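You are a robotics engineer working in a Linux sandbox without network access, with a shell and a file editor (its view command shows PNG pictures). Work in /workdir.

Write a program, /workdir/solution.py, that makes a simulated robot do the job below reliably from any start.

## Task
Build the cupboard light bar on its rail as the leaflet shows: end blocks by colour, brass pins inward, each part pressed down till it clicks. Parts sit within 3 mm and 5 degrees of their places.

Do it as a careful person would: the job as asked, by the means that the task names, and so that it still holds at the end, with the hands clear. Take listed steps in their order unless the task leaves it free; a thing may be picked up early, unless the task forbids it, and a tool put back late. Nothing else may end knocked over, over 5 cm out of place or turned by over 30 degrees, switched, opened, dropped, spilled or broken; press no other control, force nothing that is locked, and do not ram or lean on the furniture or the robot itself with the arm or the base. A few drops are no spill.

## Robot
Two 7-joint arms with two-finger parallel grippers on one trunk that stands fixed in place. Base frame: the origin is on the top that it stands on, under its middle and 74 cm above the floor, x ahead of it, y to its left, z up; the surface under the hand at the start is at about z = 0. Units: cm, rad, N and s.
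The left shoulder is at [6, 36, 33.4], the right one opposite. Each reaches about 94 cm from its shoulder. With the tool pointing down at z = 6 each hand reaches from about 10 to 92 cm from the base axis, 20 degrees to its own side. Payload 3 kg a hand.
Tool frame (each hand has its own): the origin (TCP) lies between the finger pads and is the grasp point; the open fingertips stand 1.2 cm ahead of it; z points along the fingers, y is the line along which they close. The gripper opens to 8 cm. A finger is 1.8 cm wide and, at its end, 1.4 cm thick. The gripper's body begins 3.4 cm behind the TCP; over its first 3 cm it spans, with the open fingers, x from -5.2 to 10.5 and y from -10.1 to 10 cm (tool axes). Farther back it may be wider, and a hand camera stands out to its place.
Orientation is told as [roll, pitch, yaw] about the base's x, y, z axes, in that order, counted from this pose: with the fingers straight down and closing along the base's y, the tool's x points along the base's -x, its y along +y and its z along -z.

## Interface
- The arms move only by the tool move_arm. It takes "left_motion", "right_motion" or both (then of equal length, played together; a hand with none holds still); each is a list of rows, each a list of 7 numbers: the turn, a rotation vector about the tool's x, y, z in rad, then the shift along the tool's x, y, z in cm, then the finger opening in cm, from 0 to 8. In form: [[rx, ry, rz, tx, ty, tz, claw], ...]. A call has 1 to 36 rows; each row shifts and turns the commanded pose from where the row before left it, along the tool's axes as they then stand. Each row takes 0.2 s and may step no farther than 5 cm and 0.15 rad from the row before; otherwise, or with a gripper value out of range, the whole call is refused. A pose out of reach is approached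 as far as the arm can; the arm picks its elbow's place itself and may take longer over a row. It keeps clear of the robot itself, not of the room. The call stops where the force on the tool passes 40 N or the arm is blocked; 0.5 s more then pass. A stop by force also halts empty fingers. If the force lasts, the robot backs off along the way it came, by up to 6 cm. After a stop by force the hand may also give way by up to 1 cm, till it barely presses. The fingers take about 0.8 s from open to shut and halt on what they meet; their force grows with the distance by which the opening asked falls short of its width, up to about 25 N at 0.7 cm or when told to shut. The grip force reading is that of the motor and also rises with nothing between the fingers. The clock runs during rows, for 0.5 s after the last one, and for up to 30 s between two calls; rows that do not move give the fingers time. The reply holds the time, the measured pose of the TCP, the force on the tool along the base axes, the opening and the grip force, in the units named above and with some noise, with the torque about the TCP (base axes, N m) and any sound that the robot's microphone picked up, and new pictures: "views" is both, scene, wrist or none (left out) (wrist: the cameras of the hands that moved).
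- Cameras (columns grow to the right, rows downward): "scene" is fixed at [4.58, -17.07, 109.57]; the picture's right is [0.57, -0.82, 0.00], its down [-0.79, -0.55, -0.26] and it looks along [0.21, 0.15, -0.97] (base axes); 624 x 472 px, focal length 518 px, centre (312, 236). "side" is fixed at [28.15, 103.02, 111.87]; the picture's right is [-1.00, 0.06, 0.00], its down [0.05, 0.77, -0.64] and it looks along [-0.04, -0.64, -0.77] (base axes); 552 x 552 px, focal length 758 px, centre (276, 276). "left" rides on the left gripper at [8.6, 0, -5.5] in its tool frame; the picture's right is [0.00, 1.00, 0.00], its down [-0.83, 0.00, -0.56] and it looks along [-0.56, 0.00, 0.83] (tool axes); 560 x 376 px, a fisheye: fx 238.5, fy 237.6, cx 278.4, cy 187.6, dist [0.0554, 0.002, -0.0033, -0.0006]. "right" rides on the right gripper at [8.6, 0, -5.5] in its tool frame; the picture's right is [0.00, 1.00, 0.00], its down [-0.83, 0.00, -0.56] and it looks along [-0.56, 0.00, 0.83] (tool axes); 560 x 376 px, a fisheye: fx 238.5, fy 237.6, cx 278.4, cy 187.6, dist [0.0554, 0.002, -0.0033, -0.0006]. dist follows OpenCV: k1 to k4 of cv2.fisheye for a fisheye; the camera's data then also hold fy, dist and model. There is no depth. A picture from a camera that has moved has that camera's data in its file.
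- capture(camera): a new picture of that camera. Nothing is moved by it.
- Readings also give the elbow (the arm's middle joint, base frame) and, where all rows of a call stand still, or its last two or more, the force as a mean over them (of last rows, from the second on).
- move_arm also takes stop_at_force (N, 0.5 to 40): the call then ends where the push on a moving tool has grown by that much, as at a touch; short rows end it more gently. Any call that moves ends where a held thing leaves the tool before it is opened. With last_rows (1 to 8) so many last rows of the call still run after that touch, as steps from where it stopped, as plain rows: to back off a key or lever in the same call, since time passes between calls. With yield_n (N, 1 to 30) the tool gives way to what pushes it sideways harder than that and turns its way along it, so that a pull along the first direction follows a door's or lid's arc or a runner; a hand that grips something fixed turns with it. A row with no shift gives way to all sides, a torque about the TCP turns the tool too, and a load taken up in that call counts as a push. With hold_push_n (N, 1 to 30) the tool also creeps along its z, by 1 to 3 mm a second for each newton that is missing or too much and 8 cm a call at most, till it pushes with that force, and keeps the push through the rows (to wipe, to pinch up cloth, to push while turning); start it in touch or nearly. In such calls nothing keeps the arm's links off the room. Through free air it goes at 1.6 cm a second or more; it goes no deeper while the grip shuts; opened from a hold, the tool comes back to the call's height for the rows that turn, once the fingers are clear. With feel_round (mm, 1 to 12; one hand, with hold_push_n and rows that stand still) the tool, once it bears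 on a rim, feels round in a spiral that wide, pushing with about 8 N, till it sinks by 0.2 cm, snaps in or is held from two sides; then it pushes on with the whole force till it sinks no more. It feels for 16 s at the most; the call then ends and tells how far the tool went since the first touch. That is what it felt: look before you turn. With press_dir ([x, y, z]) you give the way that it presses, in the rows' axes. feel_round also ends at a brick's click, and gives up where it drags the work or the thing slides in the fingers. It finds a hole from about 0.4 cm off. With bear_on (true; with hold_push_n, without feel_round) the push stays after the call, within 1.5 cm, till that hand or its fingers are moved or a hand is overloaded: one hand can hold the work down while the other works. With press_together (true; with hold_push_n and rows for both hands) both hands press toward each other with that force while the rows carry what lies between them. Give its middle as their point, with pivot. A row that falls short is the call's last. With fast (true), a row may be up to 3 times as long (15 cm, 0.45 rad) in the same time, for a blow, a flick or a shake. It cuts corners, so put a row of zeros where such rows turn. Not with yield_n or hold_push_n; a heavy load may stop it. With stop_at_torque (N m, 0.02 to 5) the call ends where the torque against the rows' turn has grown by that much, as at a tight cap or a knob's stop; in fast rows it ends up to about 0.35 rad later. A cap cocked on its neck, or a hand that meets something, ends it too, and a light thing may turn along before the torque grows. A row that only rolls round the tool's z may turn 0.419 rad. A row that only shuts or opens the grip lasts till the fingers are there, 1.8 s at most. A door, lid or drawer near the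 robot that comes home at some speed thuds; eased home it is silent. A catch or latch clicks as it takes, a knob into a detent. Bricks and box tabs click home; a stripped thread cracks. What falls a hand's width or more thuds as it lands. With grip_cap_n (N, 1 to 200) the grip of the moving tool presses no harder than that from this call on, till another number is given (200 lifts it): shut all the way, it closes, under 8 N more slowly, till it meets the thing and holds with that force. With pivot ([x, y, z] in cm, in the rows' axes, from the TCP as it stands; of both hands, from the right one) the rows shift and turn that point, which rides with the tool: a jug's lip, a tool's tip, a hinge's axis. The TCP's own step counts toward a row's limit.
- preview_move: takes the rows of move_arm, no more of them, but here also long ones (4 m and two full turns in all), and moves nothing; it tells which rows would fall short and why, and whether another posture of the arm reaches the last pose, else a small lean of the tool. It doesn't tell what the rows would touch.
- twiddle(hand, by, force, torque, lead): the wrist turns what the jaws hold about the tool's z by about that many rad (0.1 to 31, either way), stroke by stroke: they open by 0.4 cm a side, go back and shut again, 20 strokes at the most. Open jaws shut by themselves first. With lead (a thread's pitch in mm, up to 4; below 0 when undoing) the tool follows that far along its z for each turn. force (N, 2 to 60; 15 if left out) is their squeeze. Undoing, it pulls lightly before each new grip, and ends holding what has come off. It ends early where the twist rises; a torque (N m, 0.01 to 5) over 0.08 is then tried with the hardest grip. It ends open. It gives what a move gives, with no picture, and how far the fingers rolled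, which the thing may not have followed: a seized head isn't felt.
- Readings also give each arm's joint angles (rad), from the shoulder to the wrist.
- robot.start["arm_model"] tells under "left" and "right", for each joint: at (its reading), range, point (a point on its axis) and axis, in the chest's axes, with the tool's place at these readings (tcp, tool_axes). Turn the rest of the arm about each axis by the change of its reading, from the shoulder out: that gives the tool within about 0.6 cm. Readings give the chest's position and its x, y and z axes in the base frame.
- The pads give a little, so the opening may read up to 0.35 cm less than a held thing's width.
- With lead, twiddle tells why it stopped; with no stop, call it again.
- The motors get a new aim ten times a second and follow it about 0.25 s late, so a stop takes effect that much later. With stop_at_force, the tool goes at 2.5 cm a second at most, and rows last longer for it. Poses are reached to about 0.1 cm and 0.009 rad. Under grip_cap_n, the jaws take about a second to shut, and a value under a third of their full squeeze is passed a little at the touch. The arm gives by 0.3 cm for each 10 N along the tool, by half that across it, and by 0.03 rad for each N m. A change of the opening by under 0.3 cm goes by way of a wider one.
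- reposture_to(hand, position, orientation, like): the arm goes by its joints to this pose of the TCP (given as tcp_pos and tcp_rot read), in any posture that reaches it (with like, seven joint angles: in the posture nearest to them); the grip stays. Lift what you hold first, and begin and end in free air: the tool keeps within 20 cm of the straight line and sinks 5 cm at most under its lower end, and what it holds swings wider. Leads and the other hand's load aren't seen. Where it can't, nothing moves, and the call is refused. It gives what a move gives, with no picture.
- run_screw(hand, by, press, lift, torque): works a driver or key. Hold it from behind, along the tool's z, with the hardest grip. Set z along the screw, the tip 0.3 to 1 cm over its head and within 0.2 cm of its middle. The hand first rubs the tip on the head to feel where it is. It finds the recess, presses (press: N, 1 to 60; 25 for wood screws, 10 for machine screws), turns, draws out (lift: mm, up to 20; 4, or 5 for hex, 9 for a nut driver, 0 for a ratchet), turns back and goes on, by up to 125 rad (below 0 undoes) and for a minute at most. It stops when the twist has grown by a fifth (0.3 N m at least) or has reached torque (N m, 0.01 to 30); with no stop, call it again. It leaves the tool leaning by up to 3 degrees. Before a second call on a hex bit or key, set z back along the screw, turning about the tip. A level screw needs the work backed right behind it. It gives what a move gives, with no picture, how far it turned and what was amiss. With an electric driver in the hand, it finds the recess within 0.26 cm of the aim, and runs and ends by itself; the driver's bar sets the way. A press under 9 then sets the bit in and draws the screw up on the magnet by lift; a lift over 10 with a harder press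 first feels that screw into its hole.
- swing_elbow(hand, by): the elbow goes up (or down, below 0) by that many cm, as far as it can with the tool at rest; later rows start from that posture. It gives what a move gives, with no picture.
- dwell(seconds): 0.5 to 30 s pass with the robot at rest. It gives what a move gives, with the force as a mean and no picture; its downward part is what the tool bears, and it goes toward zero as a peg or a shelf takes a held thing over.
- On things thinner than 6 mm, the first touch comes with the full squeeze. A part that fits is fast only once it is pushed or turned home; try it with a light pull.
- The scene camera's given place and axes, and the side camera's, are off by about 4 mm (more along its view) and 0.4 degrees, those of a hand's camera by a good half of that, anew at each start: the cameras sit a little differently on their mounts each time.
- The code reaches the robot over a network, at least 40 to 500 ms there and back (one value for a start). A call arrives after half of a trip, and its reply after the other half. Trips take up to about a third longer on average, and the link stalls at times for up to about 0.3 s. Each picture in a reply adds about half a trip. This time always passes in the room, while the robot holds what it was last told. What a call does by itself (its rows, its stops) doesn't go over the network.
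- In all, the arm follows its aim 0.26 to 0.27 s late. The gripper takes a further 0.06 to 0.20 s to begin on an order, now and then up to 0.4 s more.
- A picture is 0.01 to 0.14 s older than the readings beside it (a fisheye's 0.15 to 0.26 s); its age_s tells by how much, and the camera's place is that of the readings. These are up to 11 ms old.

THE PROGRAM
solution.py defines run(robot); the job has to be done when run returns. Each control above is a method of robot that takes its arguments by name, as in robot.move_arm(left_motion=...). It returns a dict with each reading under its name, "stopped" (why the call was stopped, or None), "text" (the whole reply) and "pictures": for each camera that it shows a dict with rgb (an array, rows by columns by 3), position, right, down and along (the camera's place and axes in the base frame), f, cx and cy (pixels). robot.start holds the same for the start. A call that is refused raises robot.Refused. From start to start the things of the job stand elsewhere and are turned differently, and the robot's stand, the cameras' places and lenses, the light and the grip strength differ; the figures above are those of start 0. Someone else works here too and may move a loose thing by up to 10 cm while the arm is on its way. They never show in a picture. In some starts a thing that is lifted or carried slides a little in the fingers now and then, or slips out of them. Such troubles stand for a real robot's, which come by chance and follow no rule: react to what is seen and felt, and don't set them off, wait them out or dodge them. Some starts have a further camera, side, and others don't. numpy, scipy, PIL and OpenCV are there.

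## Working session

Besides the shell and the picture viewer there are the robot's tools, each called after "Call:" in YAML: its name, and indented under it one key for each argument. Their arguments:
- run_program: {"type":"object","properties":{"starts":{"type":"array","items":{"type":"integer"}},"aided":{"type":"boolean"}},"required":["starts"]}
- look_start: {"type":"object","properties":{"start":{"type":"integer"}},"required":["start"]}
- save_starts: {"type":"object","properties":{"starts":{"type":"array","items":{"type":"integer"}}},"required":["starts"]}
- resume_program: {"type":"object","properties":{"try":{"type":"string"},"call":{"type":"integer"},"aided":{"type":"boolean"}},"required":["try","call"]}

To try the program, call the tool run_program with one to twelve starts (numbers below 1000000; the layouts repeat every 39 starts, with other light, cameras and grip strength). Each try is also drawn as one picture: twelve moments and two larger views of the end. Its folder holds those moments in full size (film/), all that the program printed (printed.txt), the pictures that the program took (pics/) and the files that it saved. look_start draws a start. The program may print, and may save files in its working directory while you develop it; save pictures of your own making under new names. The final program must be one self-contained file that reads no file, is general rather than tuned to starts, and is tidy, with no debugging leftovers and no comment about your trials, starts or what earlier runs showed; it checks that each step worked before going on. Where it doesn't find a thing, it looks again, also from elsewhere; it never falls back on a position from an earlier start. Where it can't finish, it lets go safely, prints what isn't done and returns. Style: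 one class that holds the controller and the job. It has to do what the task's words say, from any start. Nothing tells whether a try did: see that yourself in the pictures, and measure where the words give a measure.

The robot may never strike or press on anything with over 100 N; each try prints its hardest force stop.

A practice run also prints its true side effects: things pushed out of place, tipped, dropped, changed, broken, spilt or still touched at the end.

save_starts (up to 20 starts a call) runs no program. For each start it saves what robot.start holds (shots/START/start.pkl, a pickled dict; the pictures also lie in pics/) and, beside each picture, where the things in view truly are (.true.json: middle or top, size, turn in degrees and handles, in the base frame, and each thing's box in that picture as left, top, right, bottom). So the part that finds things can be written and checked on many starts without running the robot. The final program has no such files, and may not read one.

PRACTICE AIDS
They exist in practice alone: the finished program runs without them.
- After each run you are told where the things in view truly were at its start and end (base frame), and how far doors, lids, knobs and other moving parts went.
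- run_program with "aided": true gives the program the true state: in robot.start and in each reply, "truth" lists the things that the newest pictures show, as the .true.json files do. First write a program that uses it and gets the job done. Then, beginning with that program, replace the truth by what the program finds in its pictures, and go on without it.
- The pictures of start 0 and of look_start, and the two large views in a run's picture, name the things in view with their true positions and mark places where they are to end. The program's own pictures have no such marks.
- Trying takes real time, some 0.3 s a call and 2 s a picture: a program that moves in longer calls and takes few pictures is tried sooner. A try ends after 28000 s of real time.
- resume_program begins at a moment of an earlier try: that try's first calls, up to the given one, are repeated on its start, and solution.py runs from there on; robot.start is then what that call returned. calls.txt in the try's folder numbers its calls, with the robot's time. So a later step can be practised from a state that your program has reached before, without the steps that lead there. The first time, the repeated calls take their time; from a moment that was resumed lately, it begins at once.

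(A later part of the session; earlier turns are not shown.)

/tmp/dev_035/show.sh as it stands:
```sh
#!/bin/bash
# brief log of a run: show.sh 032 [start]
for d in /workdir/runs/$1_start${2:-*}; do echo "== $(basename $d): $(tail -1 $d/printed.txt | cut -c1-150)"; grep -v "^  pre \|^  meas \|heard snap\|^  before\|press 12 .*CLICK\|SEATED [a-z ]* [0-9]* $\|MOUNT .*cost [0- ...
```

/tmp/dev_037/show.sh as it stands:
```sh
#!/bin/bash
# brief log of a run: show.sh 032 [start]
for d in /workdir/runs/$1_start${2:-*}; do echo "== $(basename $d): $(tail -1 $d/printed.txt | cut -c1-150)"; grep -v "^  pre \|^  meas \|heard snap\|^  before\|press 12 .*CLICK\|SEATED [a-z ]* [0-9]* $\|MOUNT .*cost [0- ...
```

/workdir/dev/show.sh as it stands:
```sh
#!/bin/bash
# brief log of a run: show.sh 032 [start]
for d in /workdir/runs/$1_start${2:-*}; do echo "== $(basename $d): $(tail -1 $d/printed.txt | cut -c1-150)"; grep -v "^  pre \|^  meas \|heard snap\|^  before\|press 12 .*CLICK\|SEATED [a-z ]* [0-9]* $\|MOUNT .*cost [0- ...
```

```bash
cd /workdir/dev; W=230 ./show.sh 041 31; W=230 ./show.sh 041 33
```

```text
== 041_start31: Not done: a link is not mounted; a cover is not mounted; a cover is not mounted; a cover is not mounted; a cover is not mounted.
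57 survey #1 views 14 loose 15 lost 0 seated 0 wall 74.5 rail [28.02  5.98] -88.9 sup 0.78 goal False cpu 10
  219 looked round #11 [41.88 37.73] 6
219 SLIDE lamp [41.9 37.7] -> [40.9 35.7 -0. ]  left cost 12.3 grip [-0.   0.   2.6] [0. 0.] [0. 0.] q [-0.   0.1  0.   2.8  0.   0.2  1.6]
  253 slid [-0.83 -1.95  0.03] of [-0.93 -2.01  0.  ]
310 survey #13 views 14 loose 12 lost 0 seated 3 wall 75.0 rail [28.11  6.12] -88.8 sup 0.81 goal False cpu 38
310 MOUNT lamp [41.2 35.9] -> [28.4 -8.9  0.5]  left cost 10.8 grip [0.  0.  1.8] [0. 0.] [-0. -0.] q [ 0.   0.1  0.   2.9  0.   0.2 -3.1]
364 MOUNT power block [31.5 36.3] -> [27.7 28.1  0.5]  right cost 11.6 grip [-0.6 -0.   1.8] [0. 0.] [0. 0.] q [ 0.9  1.1  0.5  1.1 -0.5  1.   1.5]
  press 12 [-0.01  0.02  0.55]  [-0.1, -0.5, 2.6]
  514 REPLY ['the right tool went since the first touch: [-0.05, -0.06, -0.52]', 'heard: snap', 'stopped in row 3 (right hand): it sank and bears again, or is held from two sides; the commanded pose is now the measured one']
  press feel [ 0.03 -0.01  0.02] CLICK [-0.5, -1.1, 1.7]
  633 looked round #32 [ 47.79 -22.63] 12
633 MOUNT link [ 48.2 -22.8] -> [ 28.4 -13.8   1.9]  right cost 10.8 grip [ 0.  -0.   2.1] [0.5 0. ] [ 0.5 -0. ] q [ 0.3  0.2 -0.   2.5 -1.6  0.3 -0.8]
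  press 12 [-0.08  0.05  0.58]  [0.3, 0.3, 0.6]
  676 REPLY ['the right tool went since the first touch: [-0.01, -0.15, -0.56]', 'heard: snap', 'stopped in row 3 (right hand): it sank and bears again, or is held from two sides; the commanded pose is now the measured one']
  press feel [0.07 0.03 0.02] CLICK [-0.3, -0.4, 0.6]
  712 looked round #36 [16.87 30.41] 18
712 SLIDE link [16.9 30.4] -> [17.9 17.4  0. ]  right cost 35.2 grip [-0.6 -0.1  2.9] [-0.55  0.  ] [-0.55  0.  ] q [ 0.7  0.8  0.7  2.  -0.4  0.1 -0.6]
  736 PREVIEW right hand would fall short: row 1 (row 1: the arm would meet the other arm; short by 30.5 cm and 0.0 rad; no clear posture reaches the last pose from here; it does with the tool turned by [-0.105, 0.192, 0.14] rad a
  736 plan fails
  736 SETBACK there is no way to the next part right (array([16.81, 29.83, 45.07]), 0.0)
791 survey #37 views 14 loose 5 lost 0 seated 10 wall 74.5 rail [28.14  6.02] -88.9 sup 0.82 goal False cpu 89
791 SLIDE link [16.8 30.4] -> [16.8 18.4  0. ]  right cost 36.5 grip [ 0.8 -0.3  3.2] [0.85 0.3 ] [0.85 0.3 ] q [ 1.2  0.8 -0.   1.6  1.1  1.   0.5]
  811 it found no way there; nothing moved
  811 PREVIEW right hand would fall short: row 20 (row 20: the arm would meet the other arm; short by 0.6 cm and 0.035 rad; no clear posture reaches the last pose from here)
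  811 plan fails
811 SLIDE link [16.8 30.4] -> [17.8 17.4  0. ]  right cost 38.3 grip [-0.8 -0.5  2.9] [0.85 0.  ] [0.85 0.  ] q [1.3 0.7 0.  1.8 1.2 0.9 0.9]
  811 it found no way there; nothing moved
  811 PREVIEW right hand would fall short: row 20 (row 20: the arm would meet the other arm; short by 1.1 cm and 0.052 rad; no clear posture reaches the last pose from here)
  811 plan fails
  811 SETBACK there is no way to the next part right (array([ 39.38, -28.84,  33.73]), 0.01)
867 survey #38 views 14 loose 5 lost 0 seated 10 wall 75.0 rail [28.15  6.04] -88.9 sup 0.83 goal False cpu 111
867 SLIDE link [16.9 30.4] -> [17.9 19.4  0. ]  left cost 40.7 grip [-0.8 -0.3  2.9] [0.85 0.  ] [0.85 0.  ] q [-1.3  1.1  1.3  2.9 -1.   1.6  0.8]
  895 it found no way there; nothing moved
  900 PREVIEW left hand would fall short: row 1, 2, 3, 4 (row 1: the arm would meet the robot's body; short by 2.0 cm and 0.0 rad; another posture of the arm reaches the last pose)
  900 plan fails
900 SLIDE link [16.9 30.4] -> [16.9 18.4  0. ]  left cost 40.9 grip [-0.1 -0.5  2.9] [0.85 0.  ] [0.85 0.  ] q [-1.4  1.1  1.3  2.9 -1.   1.6  0.8]
  903 it found no way there; nothing moved
  910 PREVIEW left hand would fall short: row 1, 2, 3, 4 (row 1: the arm would meet the robot's body; short by 2.0 cm and 0.0 rad; another posture of the arm reaches the last pose)
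  910 plan fails
910 SLIDE link [16.9 30.4] -> [17.9 17.4  0. ]  right cost 40.9 grip [-0.6  0.1  2.9] [-0.55  0.  ] [-0.55 -0.  ] q [ 0.7  0.8  0.7  2.  -0.4  0.1 -0.6]
  928 PREVIEW right hand would fall short: row 1 (row 1: the arm would meet the other arm; short by 30.7 cm and 0.0 rad; no clear posture reaches the last pose from here; it does with the tool turned by [-0.105, 0.192, 0.14] rad a
  928 plan fails
  928 SETBACK there is no way to the next part right (array([16.7 , 29.84, 45.04]), 0.02)
984 survey #39 views 14 loose 5 lost 0 seated 10 wall 74.5 rail [28.14  6.03] -88.9 sup 0.82 goal False cpu 135
984 SLIDE link [16.8 30.4] -> [16.8 18.4  0. ]  left cost 44.0 grip [-0.7 -0.   2.9] [-0.68  0.  ] [-0.68  0.  ] q [-1.3  1.1  1.5  3.  -1.2  1.6 -2.5]
  1015 PREVIEW left hand would fall short: row 1 (row 1: the arm would meet the robot's body; short by 8.7 cm and 0.0 rad; another posture of the arm reaches the last pose)
  1015 plan fails
1015 SLIDE link [16.8 30.4] -> [17.8 17.4  0. ]  left cost 45.5 grip [-0.  -0.   2.9] [-0.68  0.  ] [-0.68  0.  ] q [-1.3  1.4  1.4  3.  -1.3  2.  -2.5]
  1015 it found no way there; nothing moved
  1022 PREVIEW left hand would fall short: row 1 (row 1: the arm would meet the robot's body; short by 10.2 cm and 0.0 rad; no clear posture reaches the last pose from here; it does with the tool turned by [-0.192, 0.367, 0.332] r
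  1022 plan fails
  1022 SETBACK there is no way to the next part left (array([16.81, 30.35, 21.96]), 0.0)
== 041_start33: Not done: a sensor block is not mounted; a link is not mounted; a link is not mounted; a link is not mounted; a link is not mounted; a link is not mou
48 survey #1 views 14 loose 15 lost 0 seated 0 wall 75.0 rail [28.49  5.48] -90.0 sup 0.75 goal False cpu 10
  275 REPLY ['stopped in row 2 (left hand): the held thing left the tool; the commanded pose is now the measured one']
  275 SETBACK the sensor block is not in the hand left (array([ 42.29, -21.79,   5.94]), 0.0)
  359 tumbled #18 sensor block views 4 spot [ 43.7  -22.75   0.7 ] middle [ 43.64 -22.7    0.7 ] up [ 0. -0.  1.] yaw 15 sup 0.77 ev 113
359 survey #19 views 14 loose 10 lost 0 seated 5 wall 75.0 rail [28.56  5.23] -90.0 sup 0.82 goal False cpu 42
  387 REPLY ['stopped in row 1 (right hand): the held thing left the tool; the commanded pose is now the measured one']
  387 SETBACK the sensor block is not in the hand right (array([ 44.29, -22.53,   6.17]), 0.0)
  453 SWUNG right [ 0.25 -0.38 -0.01  2.41  0.08  1.46 -2.93] -> [ 0.49 -0.01 -0.14  2.72 -0.73  0.11  0.93] got [ 0.26 -0.01  0.09  2.73 -0.73  0.1   0.92] gaps [np.float64(8.1), np.float64(12.6)] here (array([10.03]), array([12.
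  469 tumbled #21 sensor block views 4 spot [ 44.51 -16.78   1.51] middle [ 44.34 -16.77   1.41] up [ 0.04 -0.48 -0.87] yaw -168 sup 0.87 ev 148
469 survey #22 views 14 loose 10 lost 0 seated 5 wall 74.5 rail [28.56  5.23] -90.0 sup 0.81 goal False cpu 63
  502 looked round #23 [ 44.29 -16.43] 6
502 SLIDE sensor block [ 44.3 -16.4] -> [ 43.3 -19.4   2. ] up [ 0.04 -0.48 -0.87] -> [ 0.04 -0.48 -0.87] right cost 39.7 grip [ 0.1 -1.2 -1.5] [0. 0.] [0. 0.] q [ 0.5  0.2  0.   2.6 -0.   0.4 -0.3]
  530 slid [-0.36 -0.98 -0.59] of [-1.06 -3.01  0.  ]
  559 SWUNG left [ 0.04 -0.27 -0.04  2.31 -0.01  1.45 -3.14] -> [ 0.6   0.06  0.04  1.95  0.21  1.42 -2.56] got [ 0.35  0.06  0.29  1.95  0.19  1.42 -2.55] gaps [np.float64(5.6), np.float64(17.2)] here (array([8.09]), array([17.66
  593 SWUNG right [ 0.18 -0.26 -0.03  2.29  0.04  1.45 -3.01] -> [ 0.52 -0.02 -0.16  2.7  -0.85  0.23  1.33] got [ 0.24 -0.02  0.12  2.7  -0.83  0.23  1.31] gaps [np.float64(4.7), np.float64(12.6)] here (array([8.95]), array([12.6
  610 tumbled #25 sensor block views 4 spot [ 44.48 -17.21   1.75] middle [ 44.31 -17.14   1.58] up [-0.01 -0.01 -1.  ] yaw -168 sup 0.78 ev 130
610 survey #26 views 14 loose 10 lost 0 seated 5 wall 75.0 rail [28.53  5.24] -90.0 sup 0.83 goal False cpu 94
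610 SLIDE sensor block [ 44.3 -17.1] -> [ 46.3 -17.1   2.3] up [-0.01 -0.01 -1.  ] -> [-0.01 -0.01 -1.  ] right cost 39.4 grip [-0.  -0.  -1.2] [0. 0.] [0. 0.] q [0.5 0.2 0.  2.6 0.  0.3 0.5]
  648 slid [ 1.93  0.08 -0.16] of [2.03 0.08 0.  ]
  713 SWUNG right [ 0.23 -0.22 -0.    2.26  0.08  1.45 -2.94] -> [ 0.53  0.02 -0.19  2.67 -0.79  0.18  1.16] got [ 0.22  0.02  0.12  2.67 -0.78  0.19  1.15] gaps [np.float64(7.5), np.float64(13.8)] here (array([7.99]), array([13.8
  718 SWUNG right [ 0.22  0.02  0.12  2.67 -0.78  0.19  1.15] -> [ 0.39  0.01  0.07  2.61  0.75  0.45 -1.73] got [ 0.21  0.01  0.24  2.61  0.74  0.46 -1.73] gaps [np.float64(5.4), np.float64(13.8)] here (array([5.36]), array([19.0
  730 tumbled #28 sensor block views 4 spot [ 46.12 -17.22   2.04] middle [ 46.22 -17.12   1.64] up [-0.02 -0.    1.  ] yaw -168 sup 0.95 ev 180
730 survey #29 views 14 loose 10 lost 0 seated 5 wall 75.0 rail [28.51  5.26] -89.9 sup 0.81 goal False cpu 122
730 LAY sensor block [ 46.2 -17.1] -> [18.  -6.7  0. ] up [-0.02 -0.    1.  ] -> [-0.02 -0.    1.  ] left cost 5.5 grip [-0.  -0.   1.8] [0. 0.] [0. 0.] q [ 0.5  0.7  0.4  1.7 -0.4  0.8  1.4]
  857 tumbled #31 sensor block views 4 spot [18.15 -6.72  2.03] middle [18.11 -6.68  1.45] up [-0.01 -0.01  1.  ] yaw 180 sup 0.99 ev 166
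857 survey #32 views 14 loose 10 lost 0 seated 5 wall 75.0 rail [28.51  5.25] -90.0 sup 0.82 goal False cpu 148
857 LAY sensor block [18.1 -6.7] -> [ 40.  -18.7   0. ] up [-0.01 -0.01  1.  ] -> [-0.01 -0.01  1.  ] left cost 5.0 grip [-0.  -0.   1.8] [0. 0.] [0. 0.] q [ 0.6  0.3  0.6  2.6 -0.5  0.4 -1.5]
  986 tumbled #34 sensor block views 4 spot [ 39.71 -18.82   2.04] middle [ 39.99 -18.8    1.61] up [-0.01  0.02  1.  ] yaw -135 sup 0.94 ev 186
986 survey #35 views 14 loose 10 lost 0 seated 5 wall 74.5 rail [28.53  5.27] -90.0 sup 0.82 goal False cpu 179
986 LAY sensor block [ 40.  -18.8] -> [20.  -6.7  0. ] up [-0.01  0.02  1.  ] -> [-0.01  0.02  1.  ] left cost 5.6 grip [-0.   0.   1.8] [0. 0.] [0. 0.] q [ 0.5  0.7  0.5  1.8 -0.5  0.7 -1. ]
  1110 SWUNG right [ 1.87 -0.47 -0.91  2.95 -1.3   0.6   1.81] -> [ 0.19  0.03  0.64  2.62 -2.38 -0.37  1.46] got [ 0.53  0.03  0.28  2.62 -2.35 -0.37  1.42] gaps [np.float64(18.9), np.float64(2.8)] here (array([18.82]), array([8.
  1121 tumbled #37 sensor block views 4 spot [19.95 -6.96  2.08] middle [19.98 -6.9   1.55] up [ 0.   -0.01  1.  ] yaw -90 sup 0.85 ev 140
1121 survey #38 views 14 loose 10 lost 0 seated 5 wall 75.0 rail [28.53  5.24] -90.0 sup 0.82 goal False cpu 215
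1121 LAY sensor block [20.  -6.9] -> [ 40.  -18.8   0. ] up [ 0.   -0.01  1.  ] -> [ 0.   -0.01  1.  ] right cost 6.4 grip [ 0.  -0.   1.8] [0. 0.] [0. 0.] q [ 1.1 -0.  -0.   3.   0.   0.2 -0.4]
  1233 SWUNG right [ 0.48 -0.15  0.07  2.83  0.91  0.3  -1.55] -> [ 0.3  -0.08  0.12  2.64  0.32  0.87 -2.65] got [ 0.45 -0.08 -0.03  2.65  0.3   0.86 -2.63] gaps [np.float64(9.6), np.float64(15.1)] here (array([11.55]), array([18
  1236 tumbled #40 sensor block views 4 spot [ 39.87 -18.84   2.07] middle [ 40.02 -18.73   1.43] up [-0.01 -0.    1.  ] yaw -135 sup 0.78 ev 110
1236 survey #41 views 14 loose 10 lost 0 seated 5 wall 74.5 rail [28.54  5.25] -90.0 sup 0.82 goal False cpu 241
1236 LAY sensor block [ 40.  -18.7] -> [20.  -6.7  0. ] up [-0.01 -0.    1.  ] -> [-0.01 -0.    1.  ] right cost 5.6 grip [-0.  -0.   1.8] [0. 0.] [0. 0.] q [-0.3  0.2  0.7  2.8 -0.4  0.3 -0.1]
  1365 SWUNG left [ 0.84 -0.23 -0.14  2.48 -0.51  0.85  1.07] -> [ 1.43  0.02 -0.19  2.59 -0.73  0.47  1.75] got [ 1.24  0.02 -0.    2.59 -0.74  0.48  1.76] gaps [np.float64(11.5), np.float64(3.0)] here (array([11.91]), array([3.0
  1365 tumbled #43 sensor block views 4 spot [20.04 -6.56  2.08] middle [19.95 -6.6   1.45] up [-0.01  0.02  1.  ] yaw -90 sup 0.97 ev 170
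1365 survey #44 views 14 loose 10 lost 0 seated 5 wall 74.5 rail [28.53  5.23] -90.0 sup 0.82 goal False cpu 267
1365 LAY sensor block [20.  -6.6] -> [ 40.  -18.8   0. ] up [-0.01  0.02  1.  ] -> [-0.01  0.02  1.  ] left cost 4.3 grip [-0.   0.   1.8] [0. 0.] [0. 0.] q [ 1.   0.2  0.2  2.6 -0.2  0.3 -0.2]
  1487 tumbled #46 sensor block views 4 spot [ 39.88 -18.92   2.05] middle [ 39.94 -18.8    1.55] up [0. 0. 1.] yaw -45 sup 0.80 ev 125
1487 survey #47 views 14 loose 10 lost 0 seated 5 wall 74.5 rail [28.52  5.25] -90.0 sup 0.79 goal False cpu 298
1487 LAY sensor block [ 39.9 -18.8] -> [18.  -4.7  0. ] up [0. 0. 1.] -> [0. 0. 1.] right cost 5.2 grip [0.  0.  1.8] [0. 0.] [0. 0.] q [-0.3  0.1  0.7  2.8 -0.4  0.3 -1.6]
  1617 tumbled #49 sensor block views 4 spot [18.09 -4.87  2.1 ] middle [18.05 -4.85  1.39] up [ 0. -0.  1.] yaw -45 sup 0.86 ev 149
1617 survey #50 views 14 loose 10 lost 0 seated 5 wall 75.0 rail [28.52  5.25] -90.0 sup 0.83 goal False cpu 332
1617 LAY sensor block [18.  -4.9] -> [ 40.  -18.8   0. ] up [ 0. -0.  1.] -> [ 0. -0.  1.] right cost 5.2 grip [ 0.  -0.   1.8] [0. 0.] [0. 0.] q [ 1.2  0.  -0.   2.9  0.   0.2 -1.2]
  1750 tumbled #52 sensor block views 4 spot [ 39.79 -18.95   2.04] middle [ 40.   -18.87   1.51] up [-0.01 -0.   -1.  ] yaw 134 sup 0.82 ev 149
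1750 survey #53 views 14 loose 10 lost 0 seated 5 wall 75.0 rail [28.52  5.25] -90.0 sup 0.81 goal False cpu 373
  1750 SETBACK no sensor block lies ready right (array([ 40.58, -20.64,  15.78]), 7.98)
  1850 tumbled #54 sensor block views 4 spot [ 39.87 -19.05   2.04] middle [ 40.02 -18.89   1.4 ] up [-0.01 -0.    1.  ] yaw 134 sup 0.81 ev 129
1850 survey #55 views 14 loose 10 lost 0 seated 5 wall 75.0 rail [28.56  5.27] -90.0 sup 0.79 goal False cpu 408
  1850 SETBACK no sensor block lies ready right (array([ 40.69, -20.72,  15.81]), 7.98)
  1939 tumbled #56 sensor block views 4 spot [ 39.87 -19.     2.05] middle [ 40.01 -18.88   1.47] up [ 0.01 -0.01 -1.  ] yaw -46 sup 0.80 ev 138
1939 survey #57 views 14 loose 10 lost 0 seated 5 wall 75.0 rail [28.52  5.26] -90.0 sup 0.81 goal False cpu 433
  1939 SETBACK no sensor block lies ready right (array([ 40.55, -20.78,  15.8 ]), 7.98)
  2028 tumbled #58 sensor block views 4 spot [ 39.86 -19.02   2.03] middle [ 40.   -18.89   1.4 ] up [-0.   -0.01  1.  ] yaw 135 sup 0.90 ev 161
2028 survey #59 views 14 loose 10 lost 0 seated 5 wall 74.5 rail [28.53  5.24] -90.0 sup 0.80 goal False cpu 459
  2028 SETBACK no sensor block lies ready right (array([ 38.51, -20.33,  15.78]), 7.98)
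```

```bash
cd /workdir/dev; for s in 19 25 26 27 28 29 32 34; do W=170 ./show.sh 041 $s | grep -v "survey #\|looked round\|press 12\|it found no way"; done
```

```text
== 041_start19: The light bar is built.
  107 REPLY ['the right tool went since the first touch: [-0.22, 0.17, -0.57]', 'heard: snap', 'stopped in row 3 (right hand): it sank and bears again, or is held from tw
  press feel [-0.23 -0.2   0.02] CLICK [0.3, 0.8, -1.5]
224 SLIDE lamp [21.5 37.9] -> [23.5 37.9  0. ]  right cost 28.0 grip [-2.2  0.3  2.8] [-0.38  0.  ] [-0.38  0.  ] q [ 0.5  1.3  1.1  1.5 -0.9  0.8 -0.8]
  240 PREVIEW right hand would fall short: row 1 (row 1: the arm would meet the other arm; short by 25.9 cm and 0.0 rad; another posture of the arm reaches the last pose)
  240 plan fails
240 SLIDE lamp [21.5 37.9] -> [23.5 37.9  0. ]  left cost 30.1 grip [-0.2 -0.2  2.9] [0.85 0.  ] [0.85 0.  ] q [ 0.3  0.  -0.   3.  -0.4  1.  -0.1]
  270 slid [ 1.8   0.07 -0.01] of [1.92 0.04 0.  ]
328 SLIDE lamp [23.2 37.9] -> [23.2 35.9 -0. ]  right cost 26.9 grip [-0.1 -0.1  2.9] [0.7 0. ] [0.7 0. ] q [1.2 0.9 0.  1.4 1.  0.8 1.2]
  367 slid [-0.12 -1.85  0.  ] of [-0.13 -2.    0.  ]
427 SLIDE lamp [23.1 36. ] -> [16.1 23.   0. ]  right cost 31.9 grip [-2.   0.5  2.8] [-0.2  0. ] [-0.2  0. ] q [ 0.5  1.2  1.   1.5 -0.9  0.9 -0.7]
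  482 slid [ -7.01 -12.98   0.03] of [ -7.01 -12.91   0.  ]
624 LAY power block [39.1 46.8] -> [36.  29.7  0. ]  left cost 16.2 grip [-1.2 -0.   2.1] [0.7 0. ] [0.7 0. ] q [ 0.1  0.1 -0.2  2.8 -1.4  0.7 -0.4]
  842 REPLY ['the right tool went since the first touch: [-0.06, -0.17, -0.58]', 'stopped in row 3 (right hand): it sank and bears again, or is held from two sides; the c
  press feel [ 0.17 -0.04  0.03]  [1.0, -0.1, 0.6]
941 SLIDE link [33.8 47. ] -> [37.8 39.   0. ]  left cost 17.5 grip [-0.   0.1  2.9] [0.7 0. ] [0.7 0. ] q [-0.1  0.   0.   2.8 -1.1  0.8 -0.4]
  984 slid [ 4.01 -7.89  0.  ] of [ 3.96 -7.92  0.  ]
  lower False [-0.    0.03  1.02]  [0.7, 0.2, 1.1]
1346 LAY cover [45.9 -1. ] -> [36.  -4.5  0. ]  right cost 3.3 grip [-0.  -0.   2.2] [0. 0.] [-0.  0.] q [ 0.7  0.4  0.1  2.3 -0.1  0.5  0.4]
== 041_start25: The light bar is built.
225 LAY power block [26.1 34.9] -> [36.  25.2  0. ]  right cost 17.6 grip [-0.   0.   2.1] [0.7 0. ] [0.7 0. ] q [ 0.6  1.   0.6  1.7 -0.7 -0.  -3.4]
  319 SWUNG left [-0.55 -0.82  0.01  2.22  0.01  1.74 -0.54] -> [ 0.76  0.09 -0.01  1.97 -0.03  0.93  0.  ] got [ 0.6   0.09  0.15  1.98 -0.05  0.93  0.02] gaps [np.float
  426 SWUNG left [-0.22 -0.32  0.8   2.35 -0.14  1.04  1.67] -> [ 0.59 -0.03  0.02  2.08  0.12  1.43 -2.82] got [ 0.34 -0.03  0.27  2.08  0.13  1.43 -2.82] gaps [np.float
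  428 SWUNG left [ 0.34 -0.03  0.27  2.08  0.13  1.43 -2.82] -> [ 0.39 -0.02  0.02  2.06  0.14  1.42 -2.77] got [ 0.24 -0.02  0.17  2.06  0.14  1.43 -2.77] gaps [np.float
  448 SWUNG left [ 0.24 -0.18 -0.06  2.33 -0.43  0.92  1.49] -> [ 0.23  0.01 -0.    2.02 -0.    1.46 -3.15] got [ 0.39  0.01 -0.16  2.02 -0.01  1.46 -3.15] gaps [np.float
454 LAY link [47.1 14.3] -> [36.  15.4  0. ]  left cost 3.8 grip [-0.   0.   1.8] [0. 0.] [-0.  0.] q [ 0.6  0.3 -0.1  2.5  0.1  0.3  0.7]
534 LAY link [42.7 39.9] -> [36.  25.4  0. ]  left cost 6.7 grip [0.  0.  1.8] [0. 0.] [0. 0.] q [-0.7  0.1  0.6  2.8 -0.3  0.2  1.1]
615 LAY link [56.6 32.1] -> [36.  17.3  0. ]  left cost 10.6 grip [-0. -0.  2.] [-0.38  0.  ] [-0.38  0.  ] q [ 0.1  0.4 -0.   2.4  1.   0.4 -2. ]
  701 REPLY ['the right tool went since the first touch: [-0.01, -0.04, -0.54]', 'heard: snap', 'stopped in row 3 (right hand): it sank and bears again, or is held from t
  press feel [-0.   -0.02  0.01] CLICK [-2.0, -1.5, 1.4]
703 SLIDE link [35.8 43.9] -> [33.8 35.9  0. ]  left cost 22.0 grip [-0.3 -0.1  2.9] [0.85 0.  ] [0.85 0.  ] q [-0.1  0.2  0.1  2.7 -1.   1.  -0.3]
  741 slid [-1.39 -5.68 -0.6 ] of [-1.98 -7.93  0.  ]
789 SLIDE link [35.1 41.6] -> [42.1 36.6  0. ]  left cost 17.3 grip [0.2 0.1 2.9] [0.5 0. ] [0.5 0. ] q [-0.1 -0.   0.   2.9 -0.9  0.6 -0.5]
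  832 slid [ 7.08 -4.77  0.03] of [ 6.98 -4.9   0.  ]
  1064 SETBACK the cover is not where it was right (array([43.27, 30.92,  7.69]), 4.48)
1229 LAY cover [41.5 37.8] -> [36.  19.4  0. ]  left cost 5.8 grip [-0.  -0.   2.2] [0. 0.] [-0.  0.] q [ 0.5  0.1 -0.5  2.8  0.2  0.2  1.1]
1309 LAY cover [45.  -1.1] -> [36.  -8.6  0. ]  right cost 3.2 grip [ 0.  -0.   2.2] [0. 0.] [0. 0.] q [ 0.8  0.4 -0.   2.3  0.   0.4  0.8]
== 041_start26: The light bar is built.
55 LAY lamp [32.3 15.7] -> [16.  11.2  0. ]  right cost 6.3 grip [-1.5 -0.   1.8] [0. 0.] [0. 0.] q [ 0.5  0.6  0.5  2.1 -0.5  0.6 -0.4]
96 LAY lamp [36.  28.7] -> [32.  11.2  0. ]  right cost 5.3 grip [ 3.  -0.   1.8] [0. 0.] [0. 0.] q [ 1.1  0.9  0.1  1.4 -0.1  0.9 -0.8]
129 SLIDE rail [24.3 11.2] -> [24.7 11.2  0. ]  right cost 0.4 grip [0.  0.  1.4] [0. 0.] [-0.  0.] q [ 1.2  0.4  0.   2.4 -0.   0.4 -0.4]
  133 SWUNG right [ 1.    0.19  0.1   2.13 -0.03  0.82 -0.45] -> [ 1.2   0.03 -0.    2.34 -0.    0.76 -0.37] got [ 1.04  0.03  0.16  2.35 -0.01  0.76 -0.36] gaps [np.floa
404 SLIDE power block [29.3 47.2] -> [34.3 40.2  0. ]  left cost 21.6 grip [-0.2  0.2  2.9] [0.85 0.  ] [0.85 0.  ] q [-0.2  0.1  0.1  2.9 -1.   1.  -0.2]
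  440 slid [ 4.95 -6.85  0.75] of [ 5.   -6.92  0.  ]
496 MOUNT power block [34.4 40.3] -> [29.  32.5  0.5]  left cost 10.0 grip [-0.  -0.   1.8] [0. 0.] [0. 0.] q [-0.5  0.3  0.5  2.5  2.7 -0.4 -3.2]
  517 SWUNG left [-0.1  -0.36  0.38  2.17  1.97  0.09 -2.63] -> [-0.03 -0.28  0.45  2.17  2.32 -0.21 -3.  ] got [-0.01 -0.28  0.45  2.21  2.15 -0.2  -2.82] gaps [np.float
754 SLIDE link [48.9 36.8] -> [42.9 36.8  0. ]  left cost 16.9 grip [-0.1  0.1  2.9] [-0.55  0.  ] [-0.55  0.  ] q [-0.   0.2  0.   2.6  1.8  0.3 -2.4]
  789 slid [-5.89  0.04  0.02] of [-5.95  0.02  0.  ]
901 LAY link [37.  45.3] -> [38.  38.8  0. ]  left cost 8.0 grip [0.  0.  1.8] [0. 0.] [0. 0.] q [-0.3  0.   0.   2.9  0.   0.2  0.6]
  950 SWUNG left [-0.45 -0.12  0.66  2.69  2.04 -0.17  0.57] -> [-0.61  0.02  0.93  2.61  2.76 -0.48  0.24] got [-0.21  0.02  0.52  2.61  2.78 -0.47  0.21] gaps [np.float
1230 LAY cover [37.9 27.2] -> [32. 13.  0.]  right cost 5.0 grip [-0.  -0.   2.2] [0. 0.] [-0.  0.] q [ 1.1  0.8  0.   1.5 -0.   0.8  1.1]
1317 LAY cover [10.6  3.3] -> [30. -3.  0.]  right cost 9.4 grip [-0.   0.   2.2] [0. 0.] [0. 0.] q [ 0.5  0.3  0.8  2.7 -0.6  0.3 -1.4]
== 041_start27: The light bar is built.
207 LAY lamp [ 52.8 -16.5] -> [38.  22.3  0. ]  right cost 13.1 grip [3.  0.  1.8] [0. 0.] [0. 0.] q [-0.2  0.4  0.5  2.4 -0.5  0.4 -2.1]
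  224 SWUNG right [ 0.53 -0.15  0.01  2.27 -0.4   1.06  1.79] -> [-0.38 -0.04  0.81  2.42  0.04  0.75 -2.53] got [-0.07 -0.03  0.5   2.42  0.02  0.74 -2.51] gaps [np.floa
321 LAY power block [40.6 46.9] -> [38.  36.2  0. ]  left cost 14.2 grip [-0. -0.  2.] [-0.2  0. ] [-0.2  0. ] q [-0.2  0.4  0.1  2.4  2.5 -0.4 -1.5]
  452 tumbled #18 power block views 4 spot [38.02 36.15  0.7 ] middle [37.96 36.16  0.7 ] up [ 0. -0.  1.] yaw 90 sup 0.96 ev 193
  530 REPLY ['stopped in row 2 (left hand): the held thing left the tool; the commanded pose is now the measured one']
  530 SETBACK the sensor block is not in the hand left (array([ 40.48, -17.63,   5.88]), 0.01)
  622 tumbled #24 sensor block views 4 spot [ 40.79 -17.4    0.7 ] middle [ 40.79 -17.45   0.7 ] up [-0. -0.  1.] yaw 107 sup 1.00 ev 180
  710 REPLY ['the right tool went since the first touch: [-0.03, -0.32, -0.74]', 'heard: snap', 'stopped in row 3 (right hand): it sank and bears again, or is held from t
  press feel [ 0.27 -0.03  0.18] CLICK [-0.6, -1.0, 0.3]
838 LAY link [ 35.4 -21.1] -> [ 36.  -13.8   0. ]  right cost 11.8 grip [ 0. -0.  2.] [0.25 0.  ] [0.25 0.  ] q [ 0.5  0.1 -0.1  2.8 -0.3  0.5 -0.4]
  924 REPLY ['the left tool went since the first touch: [-0.06, 0.15, -0.58]', 'heard: snap', 'stopped in row 3 (left hand): it sank and bears again, or is held from two 
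  press feel [-0.13 -0.09  0.09] CLICK [-0.9, 2.0, 1.6]
927 LAY link [16.7 31. ] -> [36.  24.1  0. ]  right cost 33.3 grip [-0.8  0.2  2.1] [0.85 0.15] [0.85 0.15] q [1.1 0.8 0.1 1.6 1.  1.  0.7]
  955 SWUNG right [-0.52 -0.82 -0.    2.22 -0.01  1.74 -0.53] -> [0.72 0.1  0.04 1.73 0.65 1.44 0.65] got [0.56 0.1  0.21 1.73 0.63 1.43 0.66] gaps [np.float64(16.1), np.
  955 PREVIEW right hand would fall short: row 5 (row 5: the arm would meet the other arm; short by 0.9 cm and 0.017 rad; no clear posture reaches the last pose from here
  955 plan fails
955 LAY link [16.7 31. ] -> [36.  26.1  0. ]  left cost 33.7 grip [-0.8  0.2  2.1] [0.85 0.15] [0.85 0.15] q [-1.5  1.1  1.3  2.9 -1.   1.6  1.1]
  970 PREVIEW left hand would fall short: row 1 (row 1: the arm would meet the robot's body; short by 2.5 cm and 0.0 rad; another posture of the arm reaches the last pose
  970 plan fails
970 LAY link [16.7 31. ] -> [36.  26.1  0.1]  left cost 34.4 grip [-0.4  0.   2. ] [0.93 0.  ] [0.85 0.  ] q [0.3 0.1 0.  2.9 0.1 1.  0. ]
  982 PREVIEW left hand would fall short: row 1 (row 1: the arm would meet the robot's body; short by 2.4 cm and 0.0 rad; another posture of the arm reaches the last pose
  982 plan fails
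982 LAY link [16.7 31. ] -> [38.  32.1  0. ]  right cost 33.4 grip [-0.8  0.2  2.1] [0.85 0.15] [0.85 0.15] q [0.9 0.9 0.4 1.6 0.8 0.9 0.8]
  994 PREVIEW right hand would fall short: row 5 (row 5: the arm would meet the other arm; short by 0.8 cm and 0.017 rad; no clear posture reaches the last pose from here
  994 plan fails
994 LAY link [16.7 31. ] -> [36.  26.1  0. ]  left cost 34.7 grip [-0.8  0.2  2.1] [0.85 0.15] [0.85 0.15] q [0.4 0.  0.  3.  0.  1.  0.2]
  1005 PREVIEW left hand would fall short: row 1 (row 1: the arm would meet the robot's body; short by 2.5 cm and 0.0 rad; another posture of the arm reaches the last pos
  1005 plan fails
1005 SLIDE link [16.7 31. ] -> [16.7 21.   0. ]  right cost 36.6 grip [-0.6 -0.1  2.9] [-0.55  0.  ] [-0.55  0.  ] q [ 0.6  0.9  0.8  1.9 -0.3  0.2 -0.8]
  1017 PREVIEW right hand would fall short: row 1 (row 1: the arm would meet the other arm; short by 29.3 cm and 0.0 rad; no clear posture reaches the last pose from here
  1017 plan fails
1017 LAY link [16.7 31. ] -> [36.  26.1  0.1]  left cost 36.8 grip [-0.4  0.2  2. ] [0.93 0.15] [0.85 0.15] q [0.3 0.1 0.  2.9 0.1 1.1 0.2]
1281 MOUNT cover [51.  39.5] -> [28.5 25.2  0.5]  left cost 11.8 grip [-1.   0.   2.5] [0.5 0. ] [0.5 0. ] q [-0.3  0.3  0.1  2.4 -2.5  0.1 -0.6]
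== 041_start28: The light bar is built.
  66 SWUNG right [ 0.44 -0.17  0.01  2.21  0.15  1.42 -2.73] -> [ 0.97  0.02 -0.11  2.36  0.    0.76 -0.41] got [ 0.71  0.03  0.16  2.35 -0.01  0.76 -0.4 ] gaps [np.float
291 LAY power block [37.8 48.3] -> [38.  35.2  0. ]  left cost 6.5 grip [ 0.  -0.   1.8] [0. 0.] [0. 0.] q [ 1.1  0.3 -1.2  2.8  1.   0.4  0.8]
  402 SWUNG left [-0.53 -0.82 -0.    2.22  0.    1.74 -0.53] -> [ 1.02  0.02 -0.28  2.18  0.06  0.95  0.33] got [ 0.86  0.02 -0.13  2.18  0.07  0.95  0.33] gaps [np.float
  518 SWUNG left [ 1.06  0.06 -0.23  2.52 -1.07  0.27 -1.82] -> [ 0.75 -0.02  0.48  2.41  0.02  0.75 -1.87] got [ 1.24 -0.02 -0.01  2.42 -0.    0.75 -1.85] gaps [np.float
  548 REPLY ['the left tool went since the first touch: [-0.14, 0.08, -0.54]', 'heard: snap', 'stopped in row 3 (left hand): it sank and bears again, or is held from two 
  press feel [-0.04 -0.09  0.  ] CLICK [-0.7, 1.3, 1.1]
577 LAY link [20.4 38.2] -> [38.  39.2  0. ]  left cost 20.2 grip [ 0.  -0.5  2. ] [-0.38  0.  ] [-0.38  0.  ] q [-0.5  0.4  0.5  2.7  2.8 -0.5  0.3]
658 SLIDE link [57.5 39.8] -> [53.5 43.8  0. ]  left cost 22.4 grip [-0.1 -0.1  2.9] [-0.55  0.  ] [-0.55  0.  ] q [-0.   0.4 -0.   2.4  1.6  0.3 -2.2]
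  690 slid [-4.08  3.93  0.01] of [-4.01  3.93  0.  ]
  972 SWUNG left [-0.78 -0.27  1.16  2.76 -0.23  0.49  1.73] -> [ 0.33 -0.02 -0.02  2.56 -0.05  0.95 -3.22] got [ 0.13 -0.02  0.18  2.56 -0.04  0.95 -3.22] gaps [np.float
  975 tumbled #47 cover views 4 spot [43.46 24.46  1.15] middle [43.49 24.46  1.15] up [0. 0. 1.] yaw -17 sup 0.91 ev 233
  994 PREVIEW right hand would fall short: row 1 (row 1: the arm would meet the other arm; short by 29.1 cm and 0.0 rad; another posture of the arm reaches the last pose)
  994 plan fails
  1001 PREVIEW right hand would fall short: row 1 (row 1: the arm would meet the other arm; short by 29.1 cm and 0.0 rad; another posture of the arm reaches the last pose
  1001 plan fails
1186 LAY cover [44.6 32.5] -> [38.  29.2  0. ]  left cost 5.1 grip [ 0.  -0.   2.2] [0. 0.] [-0.  0.] q [ 0.1  0.1 -0.   2.8  0.   0.3  0.1]
  1231 SWUNG left [ 0.21 -0.52 -0.01  2.9  -0.01  0.76  0.22] -> [ 0.62  0.05 -0.48  2.56 -1.95 -0.15  1.04] got [ 0.43  0.04 -0.29  2.57 -1.92 -0.14  1.01] gaps [np.floa
== 041_start29: The light bar is built.
217 LAY power block [27.2 36.3] -> [36.  23.3  0. ]  right cost 15.8 grip [-0.  -0.8  2. ] [-0.2  0. ] [-0.2  0. ] q [ 0.9  1.   0.5  1.5 -0.5  0.7 -0.2]
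  337 REPLY ['the left tool went since the first touch: [-0.03, 0.05, -0.41]', 'heard: snap', 'stopped in row 3 (left hand): it sank and bears again, or is held from two 
  press feel [-0.04  0.02  0.02] CLICK [-0.4, 1.4, 0.9]
515 LAY link [45.9 41.8] -> [36.  25.1  0. ]  left cost 12.4 grip [ 0. -0.  2.] [-0.2  0. ] [-0.2  0. ] q [ 1.3  0.8 -1.2  2.6  1.   0.7  1.5]
  557 REPLY ['left hand out of reach, approached as far as the arm can: row 1 (row 1: joint 4 at its end (1 is at the shoulder); short by 3.5 cm and 0.0 rad)']
  558 REPLY ['left hand out of reach, approached as far as the arm can: row 1 (row 1: joint 4 at its end (1 is at the shoulder); short by 3.7 cm and 0.0 rad)']
784 LAY cover [46.7  2.7] -> [36.   1.1  0. ]  right cost 3.1 grip [-0.  -0.   2.2] [0. 0.] [0. 0.] q [ 0.8  0.5 -0.   2.2  0.   0.5  0.8]
== 041_start32: The light bar is built.
254 LAY power block [45.3 37.8] -> [ 32.  -17.4   0. ]  left cost 4.7 grip [ 0.  -0.   1.8] [0. 0.] [-0.  0.] q [-0.   0.2  0.   2.7 -0.   0.2  1.2]
  333 REPLY ['left hand out of reach, approached as far as the arm can: row 4 (row 4: the arm would meet the other arm; short by 0.9 cm and 0.0 rad)']
  333 REPLY ['left hand out of reach, approached as far as the arm can: row 1 (row 1: the arm would meet the other arm; short by 4.0 cm and 0.0 rad)']
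  405 REPLY ['the right tool went since the first touch: [-0.03, -0.26, -0.62]', 'heard: snap', 'stopped in row 3 (right hand): it sank and bears again, or is held from t
  press feel [-0.25 -0.07  0.14] CLICK [-0.5, -0.8, 1.3]
  471 REPLY ['heard: pop']
  473 SEATED link 9 CLICKS 8
473 SLIDE link [27.5  8.5] -> [27.5  8.5  1.9] up [-0. -0.  1.] -> [-0. -0.  1.] right cost 0.7 grip [-0.  -0.   2.6] [0. 0.] [0. 0.] q [ 1.1  0.3 -0.   2.4  0.   0.5 -1.
  480 SWUNG right [ 0.7   0.    0.42  2.39 -0.    0.76 -0.28] -> [ 1.12  0.   -0.    2.39 -0.    0.76 -1.33] got [ 0.69  0.    0.43  2.39  0.    0.75 -1.33] gaps [np.floa
  481 sits #32 link 10.0 sup 1.00 ev 40 [-0.01 -0.02  0.03] rail 0.83
  488 sits #33 link 10.0 sup 1.00 ev 40 [ 0.01  0.03 -0.07] rail 0.81
551 LAY link [55.6 32.5] -> [ 30.  -13.4   0. ]  left cost 11.1 grip [-0.  0.  2.] [-0.2  0. ] [-0.2  0. ] q [-0.1  0.3  0.2  2.5  0.2  0.1 -0.7]
  769 SETBACK the fingers met something left (array([46.42,  7.84,  2.85]), 4.45)
853 LAY cover [27.7 30.7] -> [34.  -3.3  0. ]  right cost 8.0 grip [0.  0.  2.2] [0. 0.] [0. 0.] q [ 0.9  0.9  0.5  1.5 -0.5  0.9 -0.4]
  984 SWUNG left [-0.08 -0.16  0.79  2.22 -0.26  1.11  1.87] -> [ 0.69  0.07 -0.02  1.96 -0.13  1.45 -3.49] got [ 0.5   0.07  0.17  1.96 -0.14  1.45 -3.48] gaps [np.float
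990 LAY cover [46.5  7.9] -> [32.  -7.4  0. ]  left cost 3.5 grip [-0.  -0.   2.2] [0. 0.] [0. 0.] q [ 0.6  0.3  0.   2.4 -0.   0.4  0.7]
  1039 SWUNG left [ 0.9   0.03  0.13  2.35 -0.01  0.77  1.04] -> [ 1.1   0.03 -0.07  2.34  0.    0.76 -0.54] got [ 0.84  0.04  0.19  2.34 -0.01  0.77 -0.53] gaps [np.floa
== 041_start34: The light bar is built.
124 MOUNT lamp [ 49.6 -22.9] -> [28.4 10.4  0.5]  right cost 10.3 grip [-1.5  0.   2. ] [0.25 0.  ] [ 0.25 -0.  ] q [0.2 0.3 0.  2.4 0.1 0.7 0.2]
  129 SWUNG right [ 0.93 -0.18  0.09  2.6   0.02  0.73 -0.57] -> [ 0.24 -0.03  0.03  2.38  0.09  1.03  0.26] got [ 0.48 -0.03 -0.21  2.38  0.09  1.03  0.26] gaps [np.floa
185 SLIDE lamp [51.4 33.5] -> [51.4 37.5 -0. ]  left cost 11.4 grip [ 0.  -0.   2.6] [0. 0.] [0. 0.] q [ 0.1  0.2  0.   2.5  0.   0.4 -0.3]
  214 slid [0.16 3.87 0.02] of [0.01 3.91 0.  ]
261 MOUNT lamp [51.5 37.2] -> [28.4 20.4  0.5]  left cost 11.7 grip [0. 0. 2.] [-0.2  0. ] [-0.2 -0. ] q [ 0.4  0.3 -0.4  2.4  0.5  0.6 -2.7]
  306 REPLY ['the left tool went since the first touch: [-0.06, 0.0, -0.08]', 'heard: snap', 'stopped in row 3 (left hand): it sank and bears again, or is held from two s
  press feel [-0.03 -0.08 -0.01] CLICK [-0.3, 0.5, -2.2]
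332 LAY power block [31.  37.9] -> [36.  25.5  0. ]  right cost 14.6 grip [ 0. -0.  2.] [-0.38  0.  ] [-0.38  0.  ] q [ 1.1  0.9  0.2  1.4  0.1  0.5 -0.8]
  461 SETBACK the link is not where it was left (array([19.48, -5.83,  7.38]), 2.73)
  567 SWUNG left [-0.52 -0.82 -0.    2.22 -0.    1.74 -0.52] -> [-0.38  0.02  1.09  2.35 -0.41  1.19  0.64] got [-0.22  0.02  0.93  2.34 -0.41  1.19  0.64] gaps [np.float
  691 SWUNG right [ 0.23  0.07  0.08  1.96  0.1   1.46 -2.86] -> [ 0.48  0.02  0.01  2.02  0.09  1.45 -2.92] got [ 0.32  0.02  0.18  2.01  0.08  1.45 -2.92] gaps [np.floa
698 LAY link [ 51.8 -18.7] -> [ 36.  -16.3   0. ]  right cost 12.2 grip [-0.  -0.3  2. ] [0.25 0.  ] [0.25 0.  ] q [ 0.5  0.3 -0.2  2.4  0.8  0.4  1.2]
  941 SWUNG right [ 0.72 -0.15  0.06  2.37  0.18  0.59 -0.4 ] -> [ 0.56 -0.01  0.13  2.13  0.41  1.01 -1.63] got [ 0.74 -0.02 -0.05  2.13  0.41  1.01 -1.63] gaps [np.floa
941 LAY cover [44.5  3.5] -> [36.   1.5  0. ]  right cost 3.1 grip [-0.  -0.   2.2] [0. 0.] [-0.  0.] q [ 0.8  0.4 -0.   2.2  0.   0.5  0.9]
```

```bash
cd /workdir; ls; ls dev; wc -l dev/{motion,sight,plan,job,dbg}.py solution.py
```

```text
dev
pics
runs
shots
solution.py
start0
a.png
b.png
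base.py
build.py
cal2.py
cal3.py
cal4.py
cal5.py
cal6.py
cal7.py
calib.py
clear.py
dbg.py
ed.py
exp3.py
gaps.py
h_fine.py
h_survey.py
hard.py
job.py
joints.py
kin.py
memlog.sh
motion.py
peek.py
plan.py
probe.py
pull.py
replay.py
scenes0.png
scenes18.png
scenes27.png
scenes36.png
scenes9.png
show.sh
sight.py
sits.py
slid.py
sol_v1_debug.py
sub.py
t23.py
t30.py
tclose.py
tmap.py
tmem.py
toss.py
tplan.py
tprobe.py
tsight.py
tsits.py
ttumb.py
twhy.py
util.py
vis.py
z1.py
z2.py
z3.py
z4.py
z5.py
z6.py
z7.py
z8.py
z9.py
zclose.py
zlooks.py
zover.py
zview.py
   417 dev/motion.py
   515 dev/sight.py
   330 dev/plan.py
   440 dev/job.py
    62 dev/dbg.py
  1756 solution.py
  3520 total
```

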